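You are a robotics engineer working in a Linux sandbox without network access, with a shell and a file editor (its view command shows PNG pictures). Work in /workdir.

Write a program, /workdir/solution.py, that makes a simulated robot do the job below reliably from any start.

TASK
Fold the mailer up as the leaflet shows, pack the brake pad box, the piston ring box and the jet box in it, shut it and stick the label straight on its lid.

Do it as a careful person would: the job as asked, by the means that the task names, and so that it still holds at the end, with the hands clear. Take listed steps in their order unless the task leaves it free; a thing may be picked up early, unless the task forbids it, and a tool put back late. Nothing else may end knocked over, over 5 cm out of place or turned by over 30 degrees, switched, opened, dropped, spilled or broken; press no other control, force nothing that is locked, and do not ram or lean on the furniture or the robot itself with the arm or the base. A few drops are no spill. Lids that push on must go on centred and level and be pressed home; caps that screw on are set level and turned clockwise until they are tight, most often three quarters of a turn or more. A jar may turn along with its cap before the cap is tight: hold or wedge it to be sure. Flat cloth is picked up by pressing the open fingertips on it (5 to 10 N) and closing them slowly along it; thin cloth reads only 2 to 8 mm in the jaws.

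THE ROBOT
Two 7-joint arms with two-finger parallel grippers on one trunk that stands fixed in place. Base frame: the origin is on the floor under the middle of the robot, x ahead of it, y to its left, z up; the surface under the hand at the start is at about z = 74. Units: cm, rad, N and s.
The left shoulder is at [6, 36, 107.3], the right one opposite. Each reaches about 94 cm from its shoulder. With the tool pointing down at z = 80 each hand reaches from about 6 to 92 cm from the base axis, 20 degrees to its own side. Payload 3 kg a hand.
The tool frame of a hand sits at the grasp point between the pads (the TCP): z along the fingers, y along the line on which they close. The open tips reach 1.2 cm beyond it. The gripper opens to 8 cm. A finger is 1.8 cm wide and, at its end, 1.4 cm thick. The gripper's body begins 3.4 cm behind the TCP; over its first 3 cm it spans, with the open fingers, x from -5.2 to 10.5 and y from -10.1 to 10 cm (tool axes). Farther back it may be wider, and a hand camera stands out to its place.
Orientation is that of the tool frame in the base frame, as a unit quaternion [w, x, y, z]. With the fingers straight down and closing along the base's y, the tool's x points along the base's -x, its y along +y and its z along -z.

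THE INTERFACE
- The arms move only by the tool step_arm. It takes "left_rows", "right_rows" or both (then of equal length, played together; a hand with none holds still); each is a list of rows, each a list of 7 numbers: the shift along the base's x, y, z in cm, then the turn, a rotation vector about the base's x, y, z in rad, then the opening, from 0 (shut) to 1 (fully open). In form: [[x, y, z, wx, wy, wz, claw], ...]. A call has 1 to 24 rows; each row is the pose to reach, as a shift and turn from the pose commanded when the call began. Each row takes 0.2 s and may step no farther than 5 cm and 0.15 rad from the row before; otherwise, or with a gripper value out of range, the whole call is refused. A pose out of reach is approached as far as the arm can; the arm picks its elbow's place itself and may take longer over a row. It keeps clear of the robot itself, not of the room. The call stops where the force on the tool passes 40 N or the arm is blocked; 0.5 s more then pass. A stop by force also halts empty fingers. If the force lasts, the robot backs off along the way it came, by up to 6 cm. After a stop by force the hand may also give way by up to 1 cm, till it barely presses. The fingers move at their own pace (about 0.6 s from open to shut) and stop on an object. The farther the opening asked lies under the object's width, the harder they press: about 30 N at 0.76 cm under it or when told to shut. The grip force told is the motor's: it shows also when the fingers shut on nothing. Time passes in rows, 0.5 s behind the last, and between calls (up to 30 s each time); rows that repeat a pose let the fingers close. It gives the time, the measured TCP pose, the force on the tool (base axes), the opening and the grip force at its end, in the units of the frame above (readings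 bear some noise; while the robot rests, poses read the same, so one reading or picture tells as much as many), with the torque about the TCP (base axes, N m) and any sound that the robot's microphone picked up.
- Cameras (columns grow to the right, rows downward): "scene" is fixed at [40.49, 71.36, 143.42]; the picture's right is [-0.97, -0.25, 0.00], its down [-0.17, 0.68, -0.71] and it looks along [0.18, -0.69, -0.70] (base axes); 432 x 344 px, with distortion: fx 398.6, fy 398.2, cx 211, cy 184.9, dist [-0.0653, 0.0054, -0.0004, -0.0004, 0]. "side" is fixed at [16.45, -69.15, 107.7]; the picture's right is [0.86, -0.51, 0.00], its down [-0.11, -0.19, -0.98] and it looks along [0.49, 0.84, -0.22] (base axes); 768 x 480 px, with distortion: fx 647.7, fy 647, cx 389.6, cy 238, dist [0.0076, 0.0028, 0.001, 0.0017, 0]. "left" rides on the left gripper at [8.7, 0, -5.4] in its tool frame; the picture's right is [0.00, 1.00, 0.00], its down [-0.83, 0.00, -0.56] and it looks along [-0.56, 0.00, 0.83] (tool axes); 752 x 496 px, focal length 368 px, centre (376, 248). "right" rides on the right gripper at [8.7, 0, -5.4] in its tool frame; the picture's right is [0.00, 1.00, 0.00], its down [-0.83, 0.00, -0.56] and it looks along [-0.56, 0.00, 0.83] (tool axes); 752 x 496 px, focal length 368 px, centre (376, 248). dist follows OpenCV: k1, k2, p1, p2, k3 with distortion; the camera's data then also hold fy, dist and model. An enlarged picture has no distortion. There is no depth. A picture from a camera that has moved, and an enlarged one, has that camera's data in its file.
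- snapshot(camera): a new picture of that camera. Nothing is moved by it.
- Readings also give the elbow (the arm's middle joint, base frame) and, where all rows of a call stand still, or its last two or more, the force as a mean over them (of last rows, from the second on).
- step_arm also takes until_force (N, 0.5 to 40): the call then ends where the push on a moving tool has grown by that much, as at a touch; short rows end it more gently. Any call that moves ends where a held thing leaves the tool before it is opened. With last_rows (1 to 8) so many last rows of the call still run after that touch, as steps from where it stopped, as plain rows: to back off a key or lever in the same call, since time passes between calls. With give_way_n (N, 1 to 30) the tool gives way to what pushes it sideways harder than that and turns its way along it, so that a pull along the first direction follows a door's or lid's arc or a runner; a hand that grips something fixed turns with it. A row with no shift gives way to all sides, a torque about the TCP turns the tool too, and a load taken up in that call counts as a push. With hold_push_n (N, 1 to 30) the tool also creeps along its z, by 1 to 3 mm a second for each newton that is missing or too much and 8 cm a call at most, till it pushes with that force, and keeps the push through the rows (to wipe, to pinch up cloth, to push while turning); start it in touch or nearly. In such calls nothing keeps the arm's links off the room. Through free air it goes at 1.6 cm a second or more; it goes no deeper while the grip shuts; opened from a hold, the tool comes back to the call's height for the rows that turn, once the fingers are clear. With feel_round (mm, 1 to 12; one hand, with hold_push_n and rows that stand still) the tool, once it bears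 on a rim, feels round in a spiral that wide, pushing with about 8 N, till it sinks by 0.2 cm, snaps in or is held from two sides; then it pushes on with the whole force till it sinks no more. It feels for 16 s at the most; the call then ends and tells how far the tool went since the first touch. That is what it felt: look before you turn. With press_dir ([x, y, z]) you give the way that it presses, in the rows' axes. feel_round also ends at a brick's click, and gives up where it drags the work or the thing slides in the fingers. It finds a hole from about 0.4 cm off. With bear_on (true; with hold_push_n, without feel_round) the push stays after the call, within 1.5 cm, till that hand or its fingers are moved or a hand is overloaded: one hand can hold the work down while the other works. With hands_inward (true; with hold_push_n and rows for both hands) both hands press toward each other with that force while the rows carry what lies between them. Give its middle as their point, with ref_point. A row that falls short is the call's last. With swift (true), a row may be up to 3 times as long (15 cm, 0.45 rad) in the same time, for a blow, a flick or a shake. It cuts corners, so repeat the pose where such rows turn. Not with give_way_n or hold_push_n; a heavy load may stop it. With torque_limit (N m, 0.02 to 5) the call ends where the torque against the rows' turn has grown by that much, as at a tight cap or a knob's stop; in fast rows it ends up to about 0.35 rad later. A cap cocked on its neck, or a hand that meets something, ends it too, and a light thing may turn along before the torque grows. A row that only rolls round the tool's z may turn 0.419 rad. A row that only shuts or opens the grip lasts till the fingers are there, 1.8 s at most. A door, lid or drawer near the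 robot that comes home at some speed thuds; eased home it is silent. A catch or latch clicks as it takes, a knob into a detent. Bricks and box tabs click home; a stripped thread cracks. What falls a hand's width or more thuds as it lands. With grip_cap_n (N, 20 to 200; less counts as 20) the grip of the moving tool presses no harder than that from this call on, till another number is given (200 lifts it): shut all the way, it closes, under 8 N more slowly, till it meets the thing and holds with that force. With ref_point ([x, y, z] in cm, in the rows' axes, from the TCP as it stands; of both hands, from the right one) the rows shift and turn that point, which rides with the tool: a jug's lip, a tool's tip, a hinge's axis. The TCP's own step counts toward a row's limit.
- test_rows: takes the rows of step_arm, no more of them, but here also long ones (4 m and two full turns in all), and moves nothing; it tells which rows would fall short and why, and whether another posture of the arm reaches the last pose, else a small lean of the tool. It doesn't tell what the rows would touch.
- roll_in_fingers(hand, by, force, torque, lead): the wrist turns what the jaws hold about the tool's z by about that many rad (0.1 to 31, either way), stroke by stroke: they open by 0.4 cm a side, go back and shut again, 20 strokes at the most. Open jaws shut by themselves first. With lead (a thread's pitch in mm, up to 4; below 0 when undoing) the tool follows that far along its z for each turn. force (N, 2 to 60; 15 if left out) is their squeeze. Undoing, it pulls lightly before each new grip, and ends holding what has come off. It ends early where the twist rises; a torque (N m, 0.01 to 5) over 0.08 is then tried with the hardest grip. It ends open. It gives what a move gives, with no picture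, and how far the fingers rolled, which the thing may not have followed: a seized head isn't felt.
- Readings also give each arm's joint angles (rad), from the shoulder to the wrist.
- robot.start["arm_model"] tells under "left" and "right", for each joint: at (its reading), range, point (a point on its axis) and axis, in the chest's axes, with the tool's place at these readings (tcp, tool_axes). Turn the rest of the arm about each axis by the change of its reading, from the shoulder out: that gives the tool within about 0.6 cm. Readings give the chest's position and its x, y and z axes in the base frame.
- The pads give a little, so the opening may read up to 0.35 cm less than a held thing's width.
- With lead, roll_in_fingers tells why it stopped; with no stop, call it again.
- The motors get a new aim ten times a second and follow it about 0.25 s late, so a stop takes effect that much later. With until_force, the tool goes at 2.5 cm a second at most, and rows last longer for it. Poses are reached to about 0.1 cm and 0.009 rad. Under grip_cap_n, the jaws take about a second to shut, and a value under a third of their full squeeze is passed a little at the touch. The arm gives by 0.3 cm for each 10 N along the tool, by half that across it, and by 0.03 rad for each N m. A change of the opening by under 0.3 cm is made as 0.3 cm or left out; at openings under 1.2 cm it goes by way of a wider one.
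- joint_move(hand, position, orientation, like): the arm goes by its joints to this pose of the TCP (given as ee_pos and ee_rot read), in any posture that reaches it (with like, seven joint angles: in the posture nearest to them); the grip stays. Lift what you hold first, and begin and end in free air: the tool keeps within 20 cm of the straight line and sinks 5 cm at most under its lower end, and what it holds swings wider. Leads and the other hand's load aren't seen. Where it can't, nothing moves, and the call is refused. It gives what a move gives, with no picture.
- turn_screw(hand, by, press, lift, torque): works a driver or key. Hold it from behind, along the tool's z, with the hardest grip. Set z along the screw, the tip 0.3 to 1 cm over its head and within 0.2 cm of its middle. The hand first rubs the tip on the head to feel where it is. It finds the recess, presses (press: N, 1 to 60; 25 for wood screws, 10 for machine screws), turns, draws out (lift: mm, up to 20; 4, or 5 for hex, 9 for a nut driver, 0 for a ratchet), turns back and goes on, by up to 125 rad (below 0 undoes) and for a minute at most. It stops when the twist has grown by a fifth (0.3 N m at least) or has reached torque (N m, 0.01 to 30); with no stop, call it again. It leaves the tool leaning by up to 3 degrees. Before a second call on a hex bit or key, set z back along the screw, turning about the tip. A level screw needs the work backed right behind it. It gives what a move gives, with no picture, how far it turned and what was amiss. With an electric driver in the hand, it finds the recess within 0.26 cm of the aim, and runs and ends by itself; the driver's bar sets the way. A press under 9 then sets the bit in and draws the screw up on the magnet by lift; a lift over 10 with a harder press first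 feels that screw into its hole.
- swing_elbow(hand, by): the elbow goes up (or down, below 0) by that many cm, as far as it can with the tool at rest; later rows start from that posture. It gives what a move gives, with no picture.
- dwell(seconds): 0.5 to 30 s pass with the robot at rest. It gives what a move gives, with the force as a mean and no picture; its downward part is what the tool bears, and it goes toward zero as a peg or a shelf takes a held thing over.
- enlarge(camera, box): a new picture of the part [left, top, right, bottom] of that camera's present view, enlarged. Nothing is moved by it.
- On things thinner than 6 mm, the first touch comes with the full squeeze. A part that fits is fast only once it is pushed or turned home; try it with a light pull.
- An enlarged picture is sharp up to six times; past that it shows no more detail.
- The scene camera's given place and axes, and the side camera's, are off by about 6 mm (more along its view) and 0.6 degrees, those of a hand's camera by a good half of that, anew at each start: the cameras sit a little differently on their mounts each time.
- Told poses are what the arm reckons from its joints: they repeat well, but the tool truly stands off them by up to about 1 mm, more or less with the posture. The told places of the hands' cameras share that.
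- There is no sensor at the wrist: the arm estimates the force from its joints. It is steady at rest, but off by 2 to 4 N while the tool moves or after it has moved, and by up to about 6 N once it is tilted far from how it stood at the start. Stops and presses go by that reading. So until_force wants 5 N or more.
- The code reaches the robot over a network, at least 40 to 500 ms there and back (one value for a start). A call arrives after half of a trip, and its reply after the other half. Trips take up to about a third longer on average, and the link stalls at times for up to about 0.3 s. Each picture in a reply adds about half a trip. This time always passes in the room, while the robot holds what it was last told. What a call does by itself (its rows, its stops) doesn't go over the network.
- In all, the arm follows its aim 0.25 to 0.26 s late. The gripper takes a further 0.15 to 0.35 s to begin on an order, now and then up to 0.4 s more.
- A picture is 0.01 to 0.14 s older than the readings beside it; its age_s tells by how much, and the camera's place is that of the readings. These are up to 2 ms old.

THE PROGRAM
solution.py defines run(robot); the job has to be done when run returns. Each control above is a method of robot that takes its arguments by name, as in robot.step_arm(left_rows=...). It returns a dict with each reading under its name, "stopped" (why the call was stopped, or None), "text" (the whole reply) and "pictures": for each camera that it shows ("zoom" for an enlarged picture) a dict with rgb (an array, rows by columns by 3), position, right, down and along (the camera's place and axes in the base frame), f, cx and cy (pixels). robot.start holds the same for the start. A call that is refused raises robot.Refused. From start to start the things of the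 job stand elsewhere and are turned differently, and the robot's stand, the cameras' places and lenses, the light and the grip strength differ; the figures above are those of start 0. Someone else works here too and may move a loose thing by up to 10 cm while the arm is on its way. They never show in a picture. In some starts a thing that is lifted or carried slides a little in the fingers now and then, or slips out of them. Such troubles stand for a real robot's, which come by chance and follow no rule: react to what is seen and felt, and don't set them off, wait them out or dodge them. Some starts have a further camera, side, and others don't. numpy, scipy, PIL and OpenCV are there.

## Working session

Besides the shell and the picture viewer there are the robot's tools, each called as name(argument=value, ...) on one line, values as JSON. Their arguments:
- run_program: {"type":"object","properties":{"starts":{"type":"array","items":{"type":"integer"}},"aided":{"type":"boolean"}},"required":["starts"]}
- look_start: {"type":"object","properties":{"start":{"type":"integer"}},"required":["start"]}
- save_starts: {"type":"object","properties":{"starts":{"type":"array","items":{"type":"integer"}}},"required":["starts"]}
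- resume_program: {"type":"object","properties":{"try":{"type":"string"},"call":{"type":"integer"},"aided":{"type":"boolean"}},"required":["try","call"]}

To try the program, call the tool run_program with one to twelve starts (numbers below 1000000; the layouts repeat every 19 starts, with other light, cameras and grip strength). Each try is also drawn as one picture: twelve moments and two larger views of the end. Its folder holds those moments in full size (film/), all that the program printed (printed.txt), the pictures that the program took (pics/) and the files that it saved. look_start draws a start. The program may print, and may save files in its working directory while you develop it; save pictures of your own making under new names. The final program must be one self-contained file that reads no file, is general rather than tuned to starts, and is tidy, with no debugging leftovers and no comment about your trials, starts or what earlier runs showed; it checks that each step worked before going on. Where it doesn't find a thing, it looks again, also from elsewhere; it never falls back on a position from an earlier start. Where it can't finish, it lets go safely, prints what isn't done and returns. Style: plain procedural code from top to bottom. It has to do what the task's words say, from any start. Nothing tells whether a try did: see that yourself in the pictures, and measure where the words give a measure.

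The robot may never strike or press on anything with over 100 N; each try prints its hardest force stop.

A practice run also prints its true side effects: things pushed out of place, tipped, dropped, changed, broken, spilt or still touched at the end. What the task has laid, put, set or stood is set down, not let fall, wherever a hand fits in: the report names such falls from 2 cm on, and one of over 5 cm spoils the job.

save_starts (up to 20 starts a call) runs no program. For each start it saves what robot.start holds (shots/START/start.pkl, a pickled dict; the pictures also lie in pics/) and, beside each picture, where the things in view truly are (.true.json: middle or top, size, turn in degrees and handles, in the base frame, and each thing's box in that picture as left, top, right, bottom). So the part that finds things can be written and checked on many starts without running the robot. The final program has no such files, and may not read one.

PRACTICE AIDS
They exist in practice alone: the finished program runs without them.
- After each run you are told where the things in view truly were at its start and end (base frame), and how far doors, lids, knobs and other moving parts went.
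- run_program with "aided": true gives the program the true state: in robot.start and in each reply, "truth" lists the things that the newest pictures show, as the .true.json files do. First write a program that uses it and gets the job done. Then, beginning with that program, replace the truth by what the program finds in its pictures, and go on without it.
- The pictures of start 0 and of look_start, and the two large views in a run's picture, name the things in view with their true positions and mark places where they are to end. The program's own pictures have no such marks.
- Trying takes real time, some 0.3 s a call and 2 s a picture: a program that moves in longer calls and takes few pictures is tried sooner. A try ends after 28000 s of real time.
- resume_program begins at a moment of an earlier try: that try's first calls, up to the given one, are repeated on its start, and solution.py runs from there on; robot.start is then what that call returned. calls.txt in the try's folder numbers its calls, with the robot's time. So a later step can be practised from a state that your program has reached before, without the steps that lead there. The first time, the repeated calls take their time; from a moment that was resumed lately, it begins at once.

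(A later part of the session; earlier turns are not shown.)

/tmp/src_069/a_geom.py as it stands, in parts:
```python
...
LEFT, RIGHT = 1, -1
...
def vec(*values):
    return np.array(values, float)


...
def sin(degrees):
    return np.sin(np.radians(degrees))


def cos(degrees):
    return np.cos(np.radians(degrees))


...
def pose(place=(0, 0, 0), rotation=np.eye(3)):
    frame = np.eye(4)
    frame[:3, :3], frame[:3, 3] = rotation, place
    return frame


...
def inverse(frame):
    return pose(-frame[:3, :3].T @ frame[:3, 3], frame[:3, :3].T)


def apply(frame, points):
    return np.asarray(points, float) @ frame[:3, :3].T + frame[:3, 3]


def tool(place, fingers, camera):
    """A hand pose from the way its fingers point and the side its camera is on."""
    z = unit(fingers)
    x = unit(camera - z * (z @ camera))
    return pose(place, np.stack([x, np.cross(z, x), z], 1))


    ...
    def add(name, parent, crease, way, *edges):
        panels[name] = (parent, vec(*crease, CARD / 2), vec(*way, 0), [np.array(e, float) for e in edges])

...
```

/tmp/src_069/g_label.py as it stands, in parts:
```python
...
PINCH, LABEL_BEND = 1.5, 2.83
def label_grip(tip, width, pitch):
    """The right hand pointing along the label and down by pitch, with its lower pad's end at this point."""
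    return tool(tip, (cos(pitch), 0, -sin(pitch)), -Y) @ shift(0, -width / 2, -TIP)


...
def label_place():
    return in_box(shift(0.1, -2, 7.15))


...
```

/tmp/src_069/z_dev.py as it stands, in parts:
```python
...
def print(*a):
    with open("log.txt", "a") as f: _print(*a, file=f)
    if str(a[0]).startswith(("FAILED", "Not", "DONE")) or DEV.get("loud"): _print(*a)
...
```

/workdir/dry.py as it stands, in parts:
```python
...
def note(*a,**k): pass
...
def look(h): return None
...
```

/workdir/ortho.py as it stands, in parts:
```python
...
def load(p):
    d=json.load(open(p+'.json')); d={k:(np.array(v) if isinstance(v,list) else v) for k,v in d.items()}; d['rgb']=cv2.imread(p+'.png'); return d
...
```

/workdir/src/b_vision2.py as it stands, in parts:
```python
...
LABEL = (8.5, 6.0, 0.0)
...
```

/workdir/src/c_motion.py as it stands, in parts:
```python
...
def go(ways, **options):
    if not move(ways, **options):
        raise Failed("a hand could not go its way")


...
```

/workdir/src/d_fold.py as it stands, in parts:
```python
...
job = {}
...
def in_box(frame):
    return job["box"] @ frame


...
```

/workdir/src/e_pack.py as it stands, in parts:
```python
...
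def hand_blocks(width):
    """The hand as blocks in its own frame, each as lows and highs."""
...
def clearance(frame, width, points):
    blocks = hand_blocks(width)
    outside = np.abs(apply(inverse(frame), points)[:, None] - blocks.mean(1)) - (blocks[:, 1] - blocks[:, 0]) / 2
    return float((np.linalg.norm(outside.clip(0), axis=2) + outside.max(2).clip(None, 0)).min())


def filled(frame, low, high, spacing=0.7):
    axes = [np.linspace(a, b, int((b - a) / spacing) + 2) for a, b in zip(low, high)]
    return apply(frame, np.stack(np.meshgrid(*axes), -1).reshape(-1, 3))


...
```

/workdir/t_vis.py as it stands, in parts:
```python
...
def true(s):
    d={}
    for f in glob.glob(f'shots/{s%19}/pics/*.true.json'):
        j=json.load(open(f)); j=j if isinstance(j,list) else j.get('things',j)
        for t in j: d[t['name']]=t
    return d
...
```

```bash
cd /workdir && cat src/e_pack.py src/g_label.py
```

```text
# ---------------------------------------------------------------- packing

# Where each box goes on the mailer's floor, and how far in front of its middle it is gripped.
SLOTS = {"brake pad box": (0.3, 3.4, 0.0), "jet box": (-2.75, -2.75, -0.2), "piston ring box": (2.4, -3.1, 1.9)}


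def hand_blocks(width):
    """The hand as blocks in its own frame, each as lows and highs."""
    half = width / 2
    blocks = [((-2.1, -10.1, -5), (2.1, 10.1, -3.4)), ((-3.2, -10.1, -10), (3.2, 10.1, -5)), ((3, -2.2, -9.5), (10.5, 2.2, -3.5)),
              ((-5.2, -1.7, -8.5), (0, 1.7, -4.5)), ((-5, -5, -28), (5, 5, -10))]
    for side in (1, -1):
        blocks += [((-0.9, side * half, -1.2), (0.9, side * (half + FINGER), TIP)),
                   ((-1, side * half, -3.4), (1, side * (half + 2.4), -1.2))]
    return np.sort(np.array(blocks, float), 1)


def clearance(frame, width, points):
    blocks = hand_blocks(width)
    outside = np.abs(apply(inverse(frame), points)[:, None] - blocks.mean(1)) - (blocks[:, 1] - blocks[:, 0]) / 2
    return float((np.linalg.norm(outside.clip(0), axis=2) + outside.max(2).clip(None, 0)).min())


def filled(frame, low, high, spacing=0.7):
    axes = [np.linspace(a, b, int((b - a) / spacing) + 2) for a, b in zip(low, high)]
    return apply(frame, np.stack(np.meshgrid(*axes), -1).reshape(-1, 3))


def leaflet_points(view):
    """Points in the leaflet, which shows as a large pale patch at the back and leans away from its foot."""
    level, cell = job["box"][2, 3], 0.5
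    xs, ys = job["edge"][0, 3] + np.arange(30, 62, cell), np.arange(-20, 60, cell)
    redder, greener, brighter = colours(view, wood_colour(view))
    pale, seen = plan_view({**view, "pale": np.float32((redder + greener < -0.2) & (brighter > 0.6))}, "pale", shift(0, 0, level), xs, ys)
    count, parts, sizes, _ = cv2.connectedComponentsWithStats(np.uint8(seen & (pale > 0.5)))
    wide = [k for k in range(1, count) if sizes[k, cv2.CC_STAT_WIDTH] * cell > 14]
    rows, columns = np.nonzero(np.isin(parts, wide))
    feet = [(xs[rows[columns == column].min()], ys[column]) for column in np.unique(columns)]
    points = [(x + 0.25 * height + back, y + askew * height, level + height)
              for x, y in feet for height in range(1, 30, 2) for back, askew in ((0, 0), (2, 0.1), (2, -0.1), (4, 0))]
    return np.array(points).reshape(-1, 3)


def obstacles(name, boxes, leaflet):
    """Points in the leaflet, in the mailer's body, wings and flap, and in the other boxes."""
    mailer = (((-6.3, -10, 0), (6.3, 10, RIM)), ((5.5, -14.9, 7), (7.5, 14.9, 19)), ((5.5, -8.3, 19), (7.5, 8.3, 26)))
    others = [filled(frame, *corners(CARTONS[other])[[0, 6]]) for other, frame in boxes.items() if other != name]
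    return np.vstack([leaflet] + [filled(job["box"], *part, 1.2) for part in mailer] + others)


def room_for(frame, width, points):
    """How far the left hand, on its way down to a pose, and its wrist and forearm stay from these points."""
    back = unit(SHOULDER - frame[:2, 3])
    arm = [apply(frame, (0, 0, -21)) + vec(*(way * back), 0.2 * (way - 9)) for way in (9, 17, 25, 33)]
    hand = [clearance(shift(0, 0, up) @ frame, width, points) for up in (0, 4, 8)]
    return min(np.linalg.norm(points[:, None] - arm, axis=2).min() - 8, *hand)


def carton_grip(name, frame):
    """The hand on a box, so high that the box hangs well below the fingertips."""
    return frame @ tool((-SLOTS[name][2], 0, CARTONS[name][2] - 0.85 + TIP), -Z, -X)


def open_for(name):
    return CARTONS[name][1] + 1.2


def best_grip(name, boxes, leaflet):
    """Of the ways round in which a box fits its slot, the one that leaves the hand most room; and that room."""
    points, choices = obstacles(name, boxes, leaflet), []
    for angle in range(0, 360, 90 if CARTONS[name][0] == CARTONS[name][1] else 180):
        grip = carton_grip(name, boxes[name] @ turn(Z, angle))
        roll = np.degrees(attitude(grip)[2])
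        if -100 < roll < 160:
            choices.append((min(room_for(grip, open_for(name), points), 1.2) - abs(roll - 45) / 900, grip))
    return max(choices, key=lambda choice: choice[0])


def stretch(frame):
    return np.linalg.norm(frame[:2, 3] - SHOULDER)


def high_above(frame):
    """A pose high enough to clear the lid, over this one or as near to that as the arm reaches."""
    share = max(0, 1 - 68 / stretch(frame))
    return shift(*(share * (SHOULDER - frame[:2, 3])), 28) @ frame


def draw_carton(name, boxes, leaflet):
    """Press on a box that is out of reach or hemmed in, and slide it to where it can be gripped."""
    points, top = obstacles(name, boxes, leaflet), apply(boxes[name], (0, 0, CARTONS[name][2] + 0.3))
    slants = [20] + [0] * int(stretch(boxes[name]) < 72)
    spots = [tool(top, vec(*(sin(slant) * unit(top[:2] - SHOULDER)), -cos(slant)), camera) @ shift(0, 0, -TIP)
             for slant in slants for camera in (-X, Y)]
    spot = max(spots, key=lambda spot: min(2, room_for(spot, 0, points)))

    def room(way):
        moved = shift(*way) @ boxes[name]
        gap = min(np.linalg.norm(points - top - share * way, axis=1).min() for share in (0.5, 1)) - 4
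        grip = best_grip(name, {**boxes, name: moved}, leaflet)[0]
        return min(0.8, 76 - stretch(moved), gap, grip, room_for(shift(*way) @ spot, 0, points)) - abs(way[1]) / 100

    ways = [length * vec(cos(angle), sin(angle), 0) for length in (6, 9) for angle in range(0, 360, 30)]
    outermost = max(top[1], job["box"][1, 3] + 28)
    way = max((way for way in ways if top[1] + way[1] < outermost + 0.1 and top[0] + way[0] > job["edge"][0, 3] + 6), key=room)
    go({LEFT: [(high_above(spot), 0), spot @ shift(0, 0, -6)]})
    press_down(LEFT, spot, 7)
    move({LEFT: shift(*way) @ aim[LEFT]}, step=0.6, **pushing(LEFT))
    note("drawn", at=apply(inverse(job["box"]), top), r=20, way=way[:2], room=room(way))
    leave(LEFT, (0, 0, 5))


def look_into_mailer(hand):
    """Look at the folded mailer from above, take up its true place and give the picture."""
    for reach in (3, 11, 11, 11):
        go({hand: in_box(tool((-4, 2 * hand, 30), (-sin(10), 0, -cos(10)), -X))})
        view = look(hand)
        frame, share = find_mailer(view, job["box"], reach)
        if share > 0.6:
            moved = np.linalg.norm(frame[:3, 3] - job["box"][:3, 3])
            job["box"] = frame
            if moved < 2.5:
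                return view
    raise Failed("the folded mailer was not found")


def in_mailer(place):
    return bool(np.all(np.abs(apply(inverse(job["box"]), place)[:2]) < (HALF_DEPTH, HALF_WIDTH)))


def find_cartons(names):
    """Look over the table beside the mailer, from several places if need be, for the boxes and the leaflet."""
    level, found, leaflet = job["box"][2, 3], {}, []

    def wanted(place):
        return not in_mailer(place) and 0 < place[0] - job["edge"][0, 3] < 56 and place[1] > job["box"][1, 3] - 15

    for x, y in ((11, 27), (2, 22), (18, 10), (18, 38)):
        go({LEFT: (in_box(tool((x, y, 40), -Z, -X)), 8)})
        view = look(LEFT)
        leaflet.append(leaflet_points(view))
        for name in names:
            fit = None if name in found else find_block(view, name, CARTONS[name], level, wanted)
            if fit and fit[1] < 0.35:
                found[name] = fit[0]
        if len(found) == len(names):
            break
    return found, np.vstack(leaflet)


def pick_carton(name, boxes, leaflet):
    """Look at a box from close by and take it; whether the hand holds it."""
    def near(place):
        return np.linalg.norm(place - boxes[name][:3, 3]) < 4

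    grip = best_grip(name, boxes, leaflet)[1]
    go({LEFT: [(high_above(grip), 8), shift(0, 0, 12) @ grip]})
    for _ in range(2):
        fit = find_block(look(LEFT), name, CARTONS[name], job["box"][2, 3], near)
        if not fit:
            return False
        if fit[1] < 0.25:
            boxes[name] = fit[0]
        room, grip = best_grip(name, boxes, leaflet)
        if room < 0:
            return False
        go({LEFT: shift(0, 0, 5) @ grip})
    note("hover", pic=False, xy=fit[0][:2, 3], yaw=yaw_of(fit[0]), misfit=fit[1])
    go({LEFT: (shift(0, 0, 1.6) @ grip, open_for(name))})
    if move({LEFT: grip}, step=0.4, until_force=8):
        set_jaws(LEFT, 0, grip_cap_n=20)
    move({LEFT: shift(0, 0, 3) @ grip}, step=1.0, carrying=True)
    return holds(name)


def holds(name):
    return abs(opening(LEFT) - CARTONS[name][1]) < 0.6


def carry_carton(name):
    """Carry the held box low over the table, round the lid's wing to the mailer's side; whether it is still held."""
    height = aim[LEFT][2, 3] - job["box"][2, 3]
    behind, beside = (in_box(tool((x, 23, height), -Z, Y)) for x in (19, -1))
    away = shift(*(0.3 * difference(aim[LEFT], behind)[0])) @ aim[LEFT]
    return move({LEFT: [away, behind, beside]}, step=3, carrying=True) and holds(name)


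def place_carton(name, push):
    """Lower the held box into its slot, leaning so that the hand's body dips between the walls, and push it back."""
    x, y, _ = SLOTS[name]
    frame = shift(x, y, CARD + 1.15) @ turn(X, 9 * np.sign(y))
    grip = in_box(carton_grip(name, frame))
    over = shift(*(8 * Z - 1.5 * job["box"][:3, 0])) @ grip
    outside = pose(apply(job["box"], (-1, 17, 0)) + (over[2, 3] - job["box"][2, 3]) * Z, over[:3, :3])
    if not move({LEFT: [shift(0, 0, 3) @ aim[LEFT], outside]}, step=3, carrying=True) or not holds(name):
        return
    if move({LEFT: [over, shift(0, 0, 6.5) @ grip]}, step=3, carrying=True) and holds(name):
        move({LEFT: grip}, step=0.5, until_force=8)
        go({LEFT: shift(*(push * job["box"][:3, 0])) @ aim[LEFT]}, step=0.2)
        note("lowered")
        set_jaws(LEFT, CARTONS[name][1] + 0.6)
        go({LEFT: [shift(0, 0, 7) @ aim[LEFT], over]}, step=1.5)


def make_room():
    """Slide the folded mailer to the right, so that its lid stands clear of the left arm's way to the boxes."""
    go_park(LEFT)
    place = job["box"] @ shift(0, -max(8, job["box"][1, 3] + 2), 0)
    while not within_reach(RIGHT, apply(place, (-9, -10.5, 0))):
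        place = place @ shift(0, 0.5, 0)
    slide_mailer(RIGHT, place)


def pack():
    """Put the boxes in one by one, in their order where there is room to grip them, until all are seen inside."""
    for _ in range(10):
        unwind(LEFT, 0.6)
        view = look_into_mailer(LEFT)
        missing = [name for name in CARTONS if not find_block(view, name, CARTONS[name], job["box"][2, 3] + CARD, in_mailer)]
        if not missing:
            go_park(LEFT)
            return
        boxes, leaflet = find_cartons(missing)
        if not boxes:
            break
        rooms = {name: min(0.2, best_grip(name, boxes, leaflet)[0]) for name in CARTONS if name in boxes}
        name = max(rooms, key=rooms.get)
        note("chosen", pic=False, room=best_grip(name, boxes, leaflet)[0], leaf=len(leaflet))
        if rooms[name] < 0.2 or stretch(boxes[name]) > 77.5:
            draw_carton(name, boxes, leaflet)
        elif pick_carton(name, boxes, leaflet) and carry_carton(name):
            place_carton(name, 0.6 if missing == ["jet box"] else 0)
        if opening(LEFT) < 0.5 or jaws[LEFT] == 0:
            set_jaws(LEFT, 8)
        go({LEFT: high_above(aim[LEFT])})
    raise Failed("not packed: the " + " and the ".join(missing))


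# ---------------------------------------------------------------- the label

PINCH, LABEL_BEND = 1.5, 2.83


def label_grip(tip, width, pitch):
    """The right hand pointing along the label and down by pitch, with its lower pad's end at this point."""
    return tool(tip, (cos(pitch), 0, -sin(pitch)), -Y) @ shift(0, -width / 2, -TIP)


def take_label():
    """Get a finger under the label's free end, bend that end up, pinch it, and peel the label off."""
    def at(x, z, width):
        return job["label"] @ label_grip(vec(x - LABEL[0] / 2, 0, z), width, 70), width

    def bent(angle, width):
        return at(LABEL_BEND * (1 - cos(angle)) + PINCH * cos(70), LABEL_BEND * sin(angle) - PINCH * sin(70), width)

    go({RIGHT: [at(-1, 8, 8), at(-1, 1, 8)]}, step=2.5)
    go({RIGHT: [at(-1, -2.0, 8), at(0.45, -2.0, 8)]}, step=0.6)
    go({RIGHT: [bent(angle, 8) for angle in range(0, 61, 10)]}, step=0.25)
    note("label bent", at=apply(inverse(job["box"]), job["label"][:3, 3]), r=9)
    go({RIGHT: [bent(60, width) for width in np.arange(7.5, -0.1, -0.5)] + [bent(60, 0)] * 2})
    note("label pinched", at=apply(inverse(job["box"]), job["label"][:3, 3]), r=9)
    go({RIGHT: at(3.2, 4.8, 0)}, step=0.3)
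    go({RIGHT: at(4.0, 12.0, 0)}, step=1.0)
    note("label lifted", at=apply(inverse(job["box"]), job["label"][:3, 3]) + (0, 0, 5), r=12)


def label_place():
    return in_box(shift(0.1, -2, 7.15))


def on_label(x, width):
    """The left hand with both fingertips on the label, leaning away from the right hand."""
    return label_place() @ tool((x, 0, 0), (-sin(8), 0, -cos(8)), X + 0.2 * Y) @ shift(0, 0, -TIP), width


def lay_label():
    def at(x, z, width=0, pitch=30):
        return label_place() @ label_grip(vec(x + PINCH - LABEL[0] / 2, 0, z), width, pitch), width

    go({RIGHT: [at(1.2, 12, pitch=70), at(1.2, 9), at(1.2, 6)]}, step=2.5)
    note("label over", at=(0, -2, 10), r=12)
    go({RIGHT: [at(1.2, 4.0), at(0.6, 2.9), at(0.1, 1.6)]}, step=0.35)
    spot, width = on_label(3.0, 1.5)
    over = [(in_box(tool((10, 14, 22), -Z, X + Y)), width), shift(0, 0, 8) @ spot @ shift(3, 0, 0)]
    go({LEFT: over + [shift(0, 0, 2) @ spot]})
    press_down(LEFT, spot, 10)
    note("label pinned", at=(0, -2, 8), r=10)
    go({RIGHT: [at(0.1, 1.6, width) for width in (0.5, 1, 1.5, 2, 2, 2)]})
    go({RIGHT: at(-1.5, 1.6, 2)}, step=0.15)
    go({RIGHT: at(-4, 1.6, 2)}, step=0.4)
    leave(LEFT, (0, 0, 2))
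    go({LEFT: over[::-1] + [park(LEFT)]})
    go({RIGHT: [at(-4, 10, 2), at(-2, 14, 2, 70)]})
    travel(RIGHT, *park(RIGHT))


def press_label():
    """Press the label on all over, from its far end to its near end."""
    for x in (2.9, 0, -2.9):
        for width in (0, 2.8):
            spot = label_place() @ tool((x, 0, TIP + 0.03 * x), -Z, -X)
            go({LEFT: [(shift(0, 0, 2.5 if x < 2 or width else 8) @ spot, width)] * 3})
            press_down(LEFT, spot, 10)
            wait(1)
            note("pressed", pic=False)
            leave(LEFT, (0, 0, 2.5))


def check_label():
    go({LEFT: (shift(0, 0, 8) @ aim[LEFT], 8)})
    view = look_into_mailer(LEFT)
    window = [(middle - 14, middle + 14) for middle in job["box"][:2, 3]]
    frame, share = find_label(view, TABLE + 7.2, window)
    local = inverse(job["box"]) @ frame
    note("label on lid", at=(0, -2, 8), r=12, xy=local[:2, 3], yaw=yaw_of(local), share=share)
    go({LEFT: park(LEFT)})
```

```bash
cd /workdir && ls runs/073_start5 runs/073_start5/film; cat runs/073_start5/printed.txt | tail -20; sed -n 1,200p runs/073_start5/joints.txt | awk '{print $1,$2}' | tr '\n' ' '; cat lg.sh
```

```text
runs/073_start5:
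calls.txt
ck_405.pkl
ck_411.pkl
ck_416.pkl
ck_419.pkl
ck_423.pkl
ck_430.pkl
ck_434.pkl
ck_fold_flapLEFT.pkl
ck_look_into_mailerLEFT.pkl
ck_lower_lidLEFT.pkl
ck_push_lid_downLEFT.pkl
ck_release_wingRIGHT.pkl
ck_x_drift.pkl
film
film.png
joints.txt
log.txt
m0.jpg
pics
printed.txt
solution.py

runs/073_start5/film:
00_0s.png
01_28s.png
02_66s.png
03_112s.png
04_160s.png
05_232s.png
06_322s.png
07_410s.png
08_562s.png
09_693s.png
10_908s.png
11_999s.png
[405] flap 110: B=90 Lw=98 Ri=91 Rw=172 Rt=89 flap=109 M=[ 0.1  0.2  0.1 -1.8  0. ] | L[3 1 5] 5.20 R[-1  2 -1] 0.55
[411] wing set: B=90 Lw=98 Lt=89 Ri=91 Rw=103 Rt=89 flap=109 M=[ 0.2  0.2  0.1 -1.8  0. ] | L[2 1 3] 5.20 R[0 1 2] 8.00
[416] wall held: Lw=98 Ri=91 Rw=103 Rt=89 flap=107 M=[ 0.2  0.2  0.1 -1.8  0. ] | L[1 1 3] 5.20 R[-4  1  9] 4.46
[419] lid 50: Lw=98 lid=50 Ri=91 Rw=103 Rt=89 flap=114 M=[ 0.2  0.2  0.1 -0.8  0. ] | L[-3  2  8] 4.32 R[-2  1 10] 4.49
[423] lid 66: Lw=98 lid=68 Ri=91 Rw=103 Rt=89 flap=106 M=[0.8 0.3 0.1 0.2 0. ] | L[-2  3  3] 4.46 R[-2  1  9] 4.51
[430] lid down: F=89 Lw=98 lid=92 Ri=91 Rw=103 Rt=89 flap=88 M=[ 0.9  0.3  0.1 -0.8  0. ] | L[-3  3 10] 6.21 R[-1  1  0] 8.00 z=7.04
[434] lid free: F=89 Lw=98 Lt=89 lid=92 Ri=91 Rw=103 Rt=89 flap=88 M=[ 0.9  0.3  0.1 -0.8  0. ] | L[1 0 0] 6.26 R[0 0 1] 8.00
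DONE 436
401 go 402 go 403 go 404 go 406 go 407 go 408 go 409 go_park 410 go_park 412 go 413 go 414 press_down 415 press_down 417 go 418 go 420 lower_lid 421 move 422 lower_lid 424 go 425 go 426 go_park 427 go 428 go 429 push_lid_down 432 go 433 go 435 go #!/bin/bash
# lg.sh RUN [n] : last lines of each start's log
for d in runs/$1_start*; do echo "== $d"; grep -v "blank:\|survey\|\] label:\|hover\|chosen\|opened\|\] fit\|pressed:" $d/log.txt | cut -c1-${3:-170} | tail -${2:-5}; done
```

View /workdir/runs/073_start5/m0.jpg

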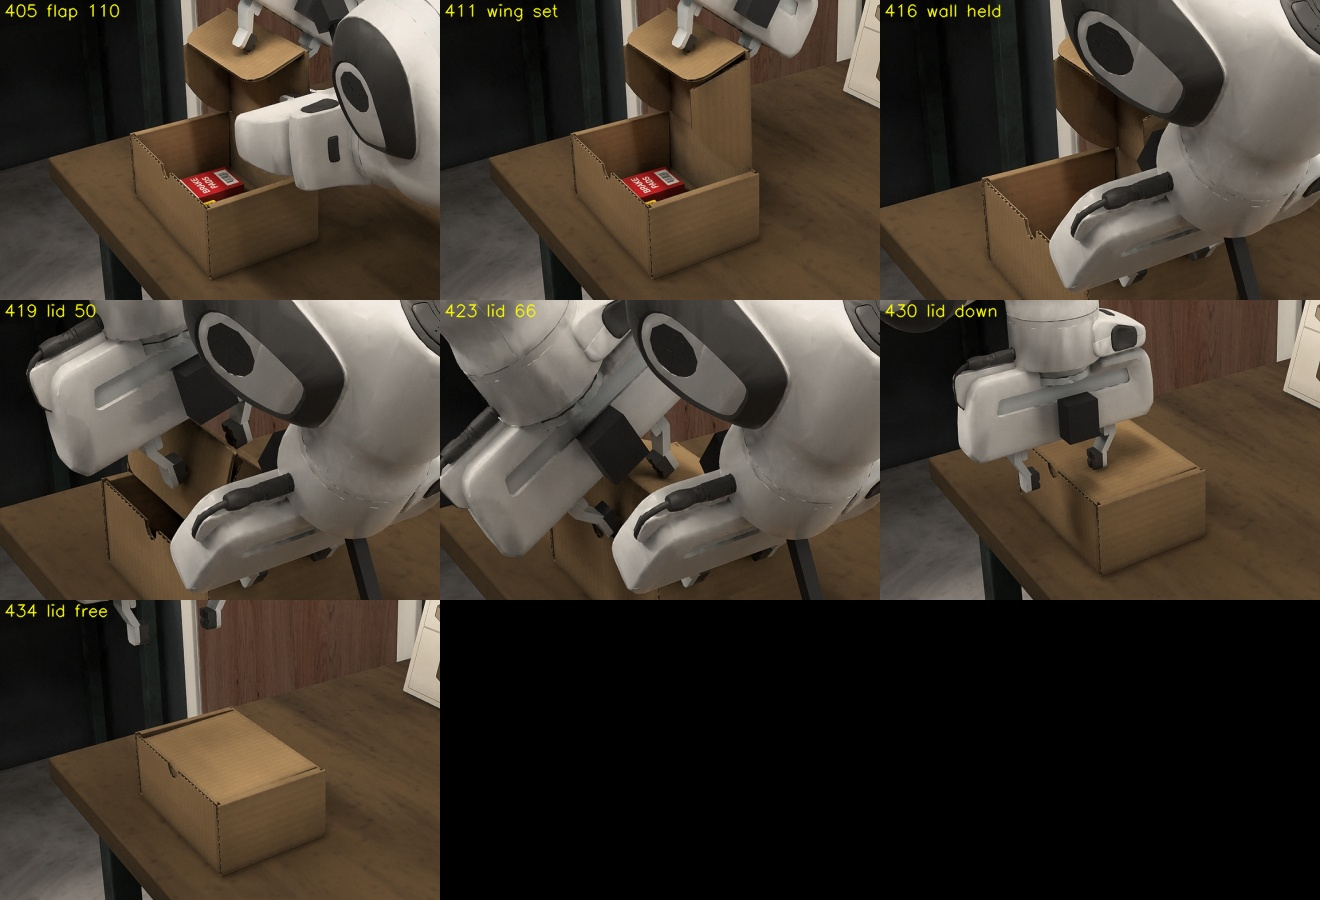

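```bash
cd /workdir && cat load.py; cat conf.py | head -40; python3 - <<'E'
import numpy as np,pickle,glob
src=''.join(open(f).read() for f in sorted(glob.glob('src/[a-g]_*.py')))
exec(src)
ck=pickle.load(open('runs/073_start5/ck_419.pkl','rb'))
job.update(ck['job'])
for l in open('runs/073_start5/joints.txt'):
    w=l.split()
    if 415<=int(w[0])<=424:
        v=np.array(w[2:],float)
        P={}
        for h,o in ((LEFT,0),(RIGHT,14)):
            q=v[o+10:o+14]; P[h]=pose(v[o+7:o+10],Rotation.from_quat(np.roll(q,-1)).as_matrix())
        pts=np.vstack([filled(P[RIGHT],*b) for b in hand_blocks(4.5)])
        print(w[0],w[1],np.round(apply(inverse(job['box']),P[LEFT][:3,3]),2),np.round(apply(inverse(job['box']),P[RIGHT][:3,3]),2),round(clearance(P[LEFT],4.4,pts),2))
E
```

```text
import pickle,json,glob,sys,time
exec(''.join(open('src/'+f).read() for f in ('a_geom.py','b_vision.py','b_vision2.py')))
np.set_printoptions(precision=2,suppress=True,linewidth=170)
def pic(run,name):
    p=json.load(open(f'runs/{run}/pics/{name}.json')); p['rgb']=cv2.imread(f'runs/{run}/pics/{name}.png')[:,:,::-1]
    return make_view(LEFT if 'left' in name else RIGHT,p)
def ck(run,name):
    c=pickle.load(open(f'runs/{run}/ck_{name}.pkl','rb')); mount.update(c['mount']); return c
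import sys
from kin import *
np.set_printoptions(precision=2,suppress=True,linewidth=200)
NM=['up']*5+['elb']*2+['fore']*8+['wr']*2+['fl']*4
def show(d,n=None):
    rows=[l.split() for l in open(f'runs/{d}/joints.txt')]
    w=rows[-1] if n is None else [r for r in rows if int(r[0])==n][0]
    v=np.array(w[2:],float); q={1:v[:7],-1:v[14:21]}
    S={h:np.vstack([spheres(h,q[h]),np.c_[hand_pts(fk(h,q[h])[0]),np.zeros(30)]]) for h in q}; N=NM+['hand']*30
    D=np.linalg.norm(S[1][:,None,:3]-S[-1][None,:,:3],axis=2)-S[1][:,None,3]-S[-1][None,:,3]
    i,j=np.unravel_index(D.argmin(),D.shape)
    print(d,w[0],w[1],'gap %.1f'%D.min(),'L',N[i],np.round(S[1][i,:3]),'R',N[j],np.round(S[-1][j,:3]))
    for h in q: P=fk(h,q[h])[1]; print('   ','LR'[h<0],q[h],'tcp',np.round(fk(h,q[h])[0][:3,3]),'elbow',np.round(P[3]),'wrist',np.round(P[4]))
for a in sys.argv[1:]:
    d,*n=a.split(':'); show(d,int(n[0]) if n else None)
415 press_down [ 5.28 -2.09 17.71] [ -0.46 -10.81   7.96] 7.37
417 go [-0.84 -2.05 14.82] [ -0.42 -10.82   7.9 ] 4.93
418 go [-2.27 -2.07 13.13] [ -0.4  -10.82   7.9 ] 3.94
420 lower_lid [-3.57 -2.07 10.52] [ -0.31 -10.79   7.98] 3.54
421 move [-3.57 -2.08 10.52] [ -0.31 -10.81   7.9 ] 3.58
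422 lower_lid [-3.46 -2.09 10.4 ] [ -0.31 -10.81   7.9 ] 3.44
424 go [-3.3  -2.   10.38] [ -0.34 -12.83  10.46] 5.43
```

```bash
cd /workdir && ls runs/070_start4 | grep -v "ck_[0-9]" | tr '\n' ' '; cat >> src/x_exp.py <<'E'


def x_looks():
    look(RIGHT)
    def at(x, z, width=0, pitch=30):
        return label_place() @ label_grip(vec(x + PINCH - LABEL[0] / 2, 0, z), width, pitch), width
    go({RIGHT: [at(1.2, 12, pitch=70), at(1.2, 9), at(1.2, 6)]}, step=2.5)
    look(RIGHT)
    go({LEFT: in_box(tool((8, 16, 26), (0, -sin(10), -cos(10)), X - 0.0 * Y))})
    look(LEFT)
    go({LEFT: in_box(tool((6, 14, 24), (0, 0, -1), Y))})
    look(LEFT)
    note("x")
E
python3 build.py "take_label;x_looks" 070_start4 locate_label2
```

```text
calls.txt ck_check_label.pkl ck_crease_back_wall.pkl ck_drag_to_edge.pkl ck_fold_back_ears.pkl ck_fold_flapLEFT.pkl ck_fold_front_ears.pkl ck_fold_wings.pkl ck_go_parkLEFT.pkl ck_hold_front_wallRIGHT.pkl ck_lay_label.pkl ck_let_go_of_front_wallRIGHT.pkl ck_let_go_of_wallLEFT.pkl ck_let_go_of_wallRIGHT.pkl ck_locate_label.pkl ck_locate_label2.pkl ck_look_into_mailerLEFT.pkl ck_lower_lidLEFT.pkl ck_make_room.pkl ck_move_mailer_in.pkl ck_pack.pkl ck_press_label.pkl ck_push_lid_downLEFT.pkl ck_raise_side_wallLEFT.pkl ck_raise_side_wallRIGHT.pkl ck_release_back_wallLEFT.pkl ck_release_wingRIGHT.pkl ck_roll_side_wallLEFT.pkl ck_roll_side_wallRIGHT.pkl ck_slide_back.pkl ck_survey.pkl ck_take_front_wall.pkl ck_take_label.pkl film film.png joints.txt log.txt m0.jpg m1.jpg m2.jpg m3.jpg pics printed.txt solution.py resume 070_start4 call 445
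```

resume_program(try="070_start4", call=445, aided=true)

```text
start 4: the program ran to its end; ended at 944 s after 17 calls; force stops 1, the hardest at 40 N; side effects: parcel label is still touched; picture: runs/074_start4/film.png
truly, at the start (base frame, cm): mailer middle [45.8, 4.1, 74.1], turned -92.0 degrees; brake pad box middle [60.4, 34.5, 74.9], turned -105.0 degrees; mailer inside top [46.2, 4.1, 74.3], turned -92.0 degrees; piston ring box middle [71.7, 23.6, 74.8], turned 62.0 degrees; jet box middle [59.4, 24.1, 74.8], turned -101.0 degrees; label middle [63.5, -21.7, 81.5], turned -92.0 degrees; label feeder middle [67.6, -21.9, 77.7], turned -92.0 degrees; mailer right back ear middle [55.0, -8.5, 74.1], turned to 0.0 degrees (shut 90.0, open 0.0); mailer right lid wing middle [64.7, -7.9, 74.1], turned to 0.0 degrees (shut 90.0, open 0.0); mailer left inner wall middle [46.5, 25.2, 74.1], turned to 0.0 degrees (shut 90.0, open 0.0); mailer right inner wall middle [45.1, -17.0, 74.1], turned to 0.0 degrees (shut 90.0, open 0.0); mailer right wall top middle [45.2, -13.2, 74.1], turned to 0.0 degrees (shut 90.0, open 0.0); mailer left wall top middle [46.3, 21.4, 74.1], turned to 0.0 degrees (shut 90.0, open 0.0); mailer right outer wall middle [45.4, -9.3, 74.1], turned to 0.0 degrees (shut 90.0, open 0.0); mailer left back ear middle [55.7, 16.0, 74.1], turned to 0.0 degrees (shut 90.0, open 0.0); green bowl gasket middle [64.5, -40.5, 75.6], turned -90.0 degrees
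truly, at the end (base frame, cm): mailer middle [45.9, 7.8, 74.1], turned -92.0 degrees; brake pad box middle [46.2, 12.1, 75.2], turned -95.0 degrees; mailer inside top [46.3, 7.8, 74.3], turned -92.0 degrees; piston ring box middle [48.4, 4.2, 75.1], turned 85.0 degrees; jet box middle [43.5, 5.3, 75.1], turned -3.0 degrees; label middle [46.7, 6.0, 85.6], turned -92.0 degrees; mailer lid middle [46.0, 7.8, 81.0], turned to 91.5 degrees (shut 90.0, open 0.0); mailer right wall top middle [45.6, -1.7, 81.3], turned to 88.7 degrees (shut 90.0, open 0.0); mailer tuck flap middle [40.1, 8.0, 77.6], turned to 88.2 degrees (shut 90.0, open 0.0); mailer front wall middle [39.8, 8.0, 77.7], turned to 89.4 degrees (shut 90.0, open 0.0); mailer right lid wing middle [45.8, -0.3, 78.4], turned to 103.0 degrees (shut 90.0, open 0.0); mailer right inner wall middle [45.6, -1.3, 77.8], turned to 90.7 degrees (shut 90.0, open 0.0); mailer right front ear middle [42.2, -1.6, 77.6], turned to 89.6 degrees (shut 90.0, open 0.0); mailer right outer wall middle [45.6, -2.0, 77.7], turned to 89.6 degrees (shut 90.0, open 0.0); mailer back wall middle [52.0, 7.6, 77.7], turned to 90.8 degrees (shut 90.0, open 0.0); mailer left wall top middle [46.2, 17.3, 81.3], turned to 88.9 degrees (shut 90.0, open 0.0)
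truly, parts that move: mailer right back ear turns from 90 (shut) to 0 (open) degrees: 0 at the start, 0 to 172 on the way, 89.6 at the end; mailer right lid wing turns from 90 (shut) to 0 (open) degrees: 0 at the start, -5.9 to 172 on the way, 103 at the end; mailer left inner wall turns from 90 (shut) to 0 (open) degrees: 0 at the start, 0 to 109.5 on the way, 90.5 at the end; mailer right inner wall turns from 90 (shut) to 0 (open) degrees: 0 at the start, 0 to 110 on the way, 90.7 at the end; mailer right wall top turns from 90 (shut) to 0 (open) degrees: 0 at the start, -0.3 to 98.6 on the way, 88.7 at the end; mailer left wall top turns from 90 (shut) to 0 (open) degrees: 0 at the start, -0.3 to 98.9 on the way, 88.9 at the end; mailer right outer wall turns from 90 (shut) to 0 (open) degrees: 0 at the start, -0.8 to 90.6 on the way, 89.6 at the end; mailer left back ear turns from 90 (shut) to 0 (open) degrees: 0 at the start, 0 to 172 on the way, 89.9 at the end
FAILED in x_looks a hand could not go its way [1699, 569]
```

```bash
cd /workdir && cat runs/074_start4/log.txt | cut -c1-200; ls runs/074_start4/pics | tail; python3 - <<'E'
import cv2,glob,numpy as np
fs=sorted(f for f in glob.glob('runs/074_start4/pics/*.png') if 'zoom' not in f)[-3:]
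print(fs)
I=[cv2.resize(cv2.imread(f),(600,396)) for f in fs]
cv2.imwrite('/tmp/a.jpg',np.hstack(I))
E
```

```text
[450] label bent: Ri=91 Rw=103 Rt=89 M=[-0.2 -0.1  0.  -0.2  0. ] | L[ 4  0 -1] 7.97 R[ 0 -1 -1] 7.96
[452] label pinched: Ri=91 Rw=103 Rt=89 M=[-0.2 -0.1  0.  -0.2  0. ] | L[ 3 -1  0] 7.97 R[-1 -1  0] 0.04
[455] label lifted: Lt=89 Ri=91 Rw=103 Rt=89 M=[-0.2 -0.1  0.  -0.2  0. ] | L[ 3 -1 -2] 7.97 R[-2 -1 -1] 0.04
  #461  left hand out of reach, approached as far as the arm can: row 15 (row 15: joint 7 at its end (1 is at the shoulder); short by 0.4 cm and 0.122 rad) stops so far: 1, the hardest at 40 N
FAILED in x_looks a hand could not go its way [1699, 569]
[462] failed: B=91 F=89 Lt=89 lid=92 Ri=91 Rw=103 Rt=89 flap=88 M=[-0.2 -0.1  0.  -0.2  0. ] | L[ 3  0 -1] 7.97 R[ 1 -1 -3] 0.04
504_zoom.json
504_zoom.png
507_zoom.json
507_zoom.png
508_right.json
508_right.png
511_right.json
511_right.png
514_zoom.json
514_zoom.png
['runs/074_start4/pics/508_right.png', 'runs/074_start4/pics/511_right.png']
```

View /tmp/a.jpg

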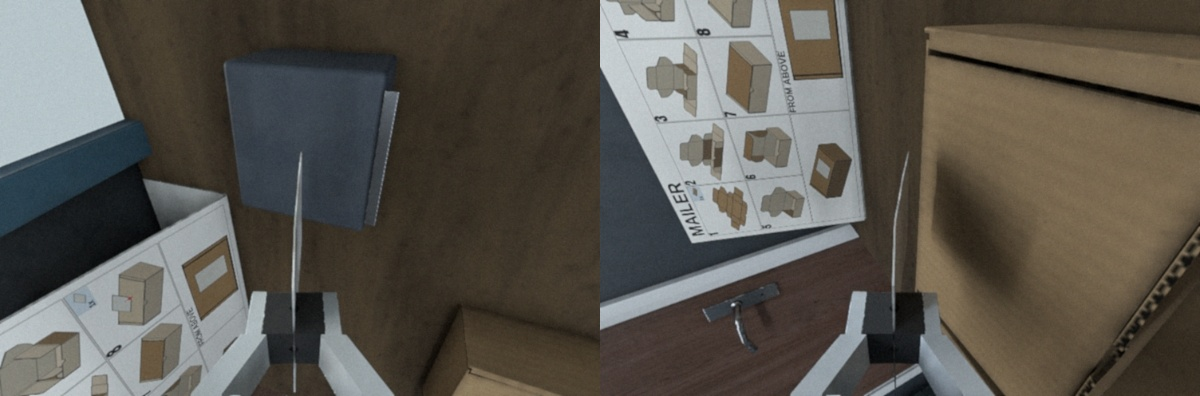

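```bash
cd /workdir && ls runs | tail -22 | tr '\n' ' '; python3 - <<'E'
import json,glob
names=set()
for f in glob.glob('shots/*/pics/*.true.json')+glob.glob('shots/*/*.true.json'):
    d=json.load(open(f))
    for t in (d if isinstance(d,list) else d.get('things',[])): names.add(t['name'])
print(sorted(n for n in names if not n.startswith('mailer l') and not n.startswith('mailer r')))
E
ls runs/070_start4/pics | grep -v json | grep -v zoom | tr '\n' ' '
```

```text
068_start1 068_start12 068_start15 068_start18 068_start8 068_start9 069_start1 069_start12 069_start15 069_start18 069_start8 069_start9 070_start11 070_start2 070_start4 070_start5 070_start6 070_start7 071_start5 072_start5 073_start5 074_start4 ['brake pad box', 'green bowl gasket', 'jet box', 'label', 'label feeder', 'mailer', 'mailer back wall', 'mailer front wall', 'mailer inside', 'mailer tuck flap', 'piston ring box', 'washed float bowl']
000_left.png 000_right.png 000_scene.png 000_side.png 003_left.png 004_right.png 007_left.png 008_right.png 010_left.png 011_right.png 016_right.png 019_right.png 024_right.png 030_right.png 033_right.png 036_right.png 041_right.png 047_right.png 096_right.png 108_left.png 157_right.png 184_right.png 215_left.png 232_right.png 280_left.png 325_left.png 327_left.png 330_left.png 332_left.png 352_left.png 354_left.png 357_left.png 359_left.png 379_left.png 381_left.png 385_left.png 387_left.png 404_left.png 422_left.png 489_left.png 493_right.png 495_right.png 568_left.png 
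```

```bash
cd /workdir && python3 - <<'E'
import cv2,glob,numpy as np
I=[]
for r in ('070_start4','070_start6','070_start7','070_start11','069_start1','070_start5'):
    fs=sorted(glob.glob(f'runs/{r}/pics/003_left.png')+glob.glob(f'runs/{r}/pics/004_right.png'))
    best=None
    for f in fs:
        im=cv2.imread(f); m=(im.min(2)>120).astype(np.uint8); m[300:]=0
        m=cv2.morphologyEx(m,cv2.MORPH_CLOSE,np.ones((15,15),np.uint8))
        n,lab,st,c=cv2.connectedComponentsWithStats(m)
        if n>1:
            k=1+st[1:,4].argmax()
            if best is None or st[k,4]>best[0]: best=(st[k,4],im,st[k])
    _,im,s=best
    I.append(cv2.resize(im[s[1]:s[1]+s[3],s[0]:s[0]+s[2]],(500,330),interpolation=cv2.INTER_CUBIC))
cv2.imwrite('/tmp/a.jpg',np.vstack([np.hstack(I[:3]),np.hstack(I[3:])]))
E
```

```text
(no output)
```

View /tmp/a.jpg

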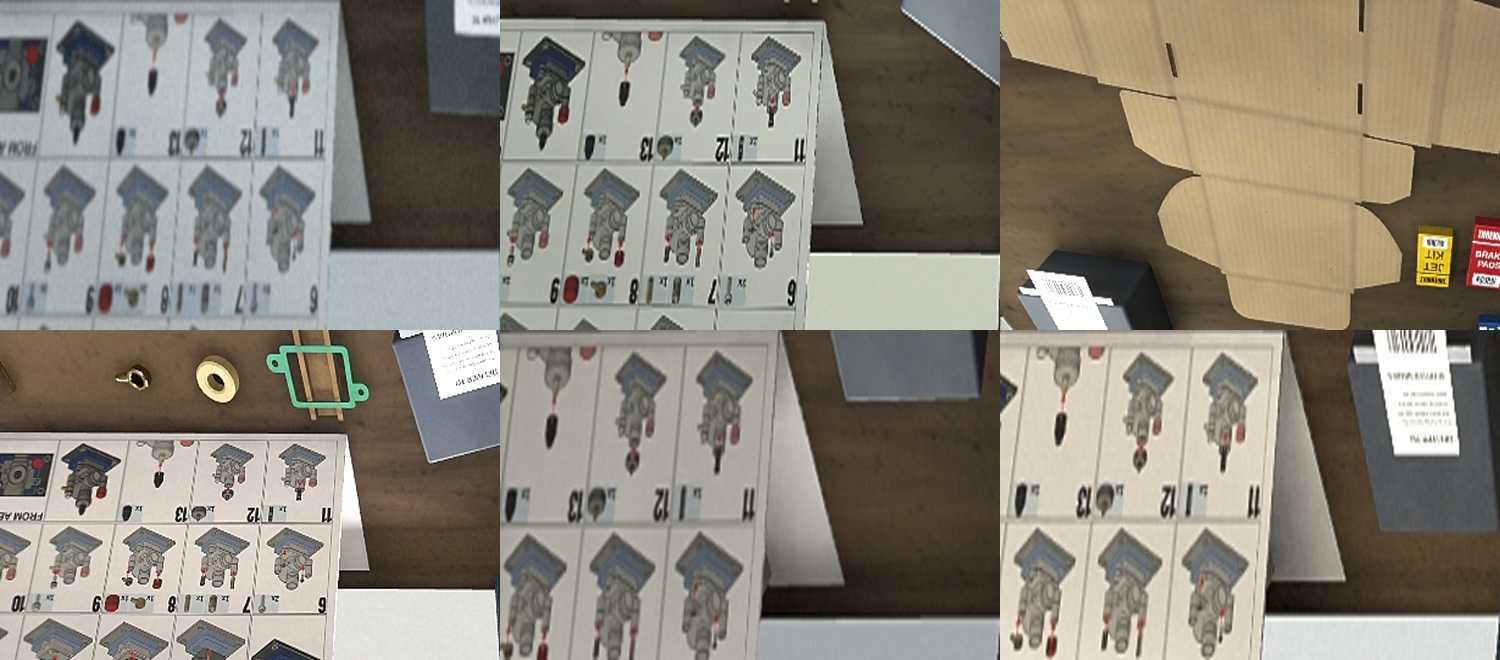

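```bash
cd /workdir && python3 - <<'E'
import cv2,glob,numpy as np,json
I=[]
for r in ('070_start4','070_start6','070_start7','070_start11','069_start1','070_start5'):
    best=None
    for f in sorted(glob.glob(f'runs/{r}/pics/*_left.png')):
        p=json.load(open(f[:-4]+'.json'))
        if not (p['position'][2]>115 and p['position'][1]>12 and p['along'][0]>0.4 and int(f.split('/')[-1][:3])>200): continue
        im=cv2.imread(f); b=im.astype(int); m=((b[...,0]>0.75*b[...,2])&(b.min(2)>70)).astype(np.uint8); m[250:]=0
        m=cv2.morphologyEx(cv2.morphologyEx(m,cv2.MORPH_OPEN,np.ones((3,3),np.uint8)),cv2.MORPH_CLOSE,np.ones((9,9),np.uint8))
        best=im; break
    I.append(cv2.resize(best[:260,130:620],(588,312),interpolation=cv2.INTER_CUBIC))
cv2.imwrite('/tmp/a.jpg',np.vstack([np.hstack(I[:3]),np.hstack(I[3:])]))
E
```

```text
Traceback (most recent call last):
  File "<stdin>", line 11, in <module>
TypeError: 'NoneType' object is not subscriptable
```

View /tmp/a.jpg

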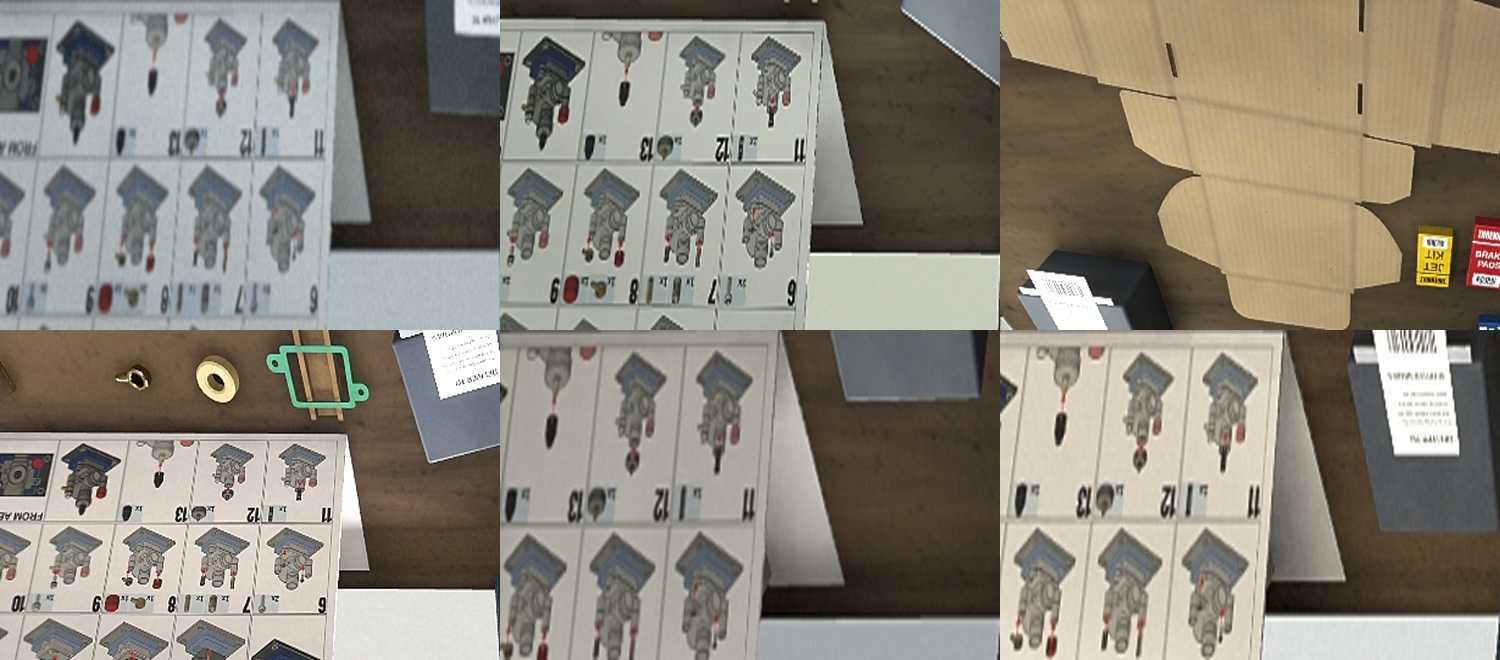

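```bash
cd /workdir && python3 - <<'E'
import cv2,glob,numpy as np,json
I=[]
for r in ('070_start4','070_start6','070_start7','070_start11','069_start1','070_start5'):
    c=[]
    for f in sorted(glob.glob(f'runs/{r}/pics/*_left.png')):
        p=json.load(open(f[:-4]+'.json'))
        if int(f.split('/')[-1][:3])>200: c.append((round(p['position'][2]),-len(c),f))
    f=max(c)[2]; print(f)
    I.append(cv2.resize(cv2.imread(f)[:250,200:700],(600,300),interpolation=cv2.INTER_CUBIC))
cv2.imwrite('/tmp/a.jpg',np.vstack([np.hstack(I[:3]),np.hstack(I[3:])]))
E
```

```text
runs/070_start4/pics/327_left.png
runs/070_start6/pics/329_left.png
runs/070_start7/pics/320_left.png
runs/070_start11/pics/415_left.png
runs/069_start1/pics/311_left.png
runs/070_start5/pics/313_left.png
```

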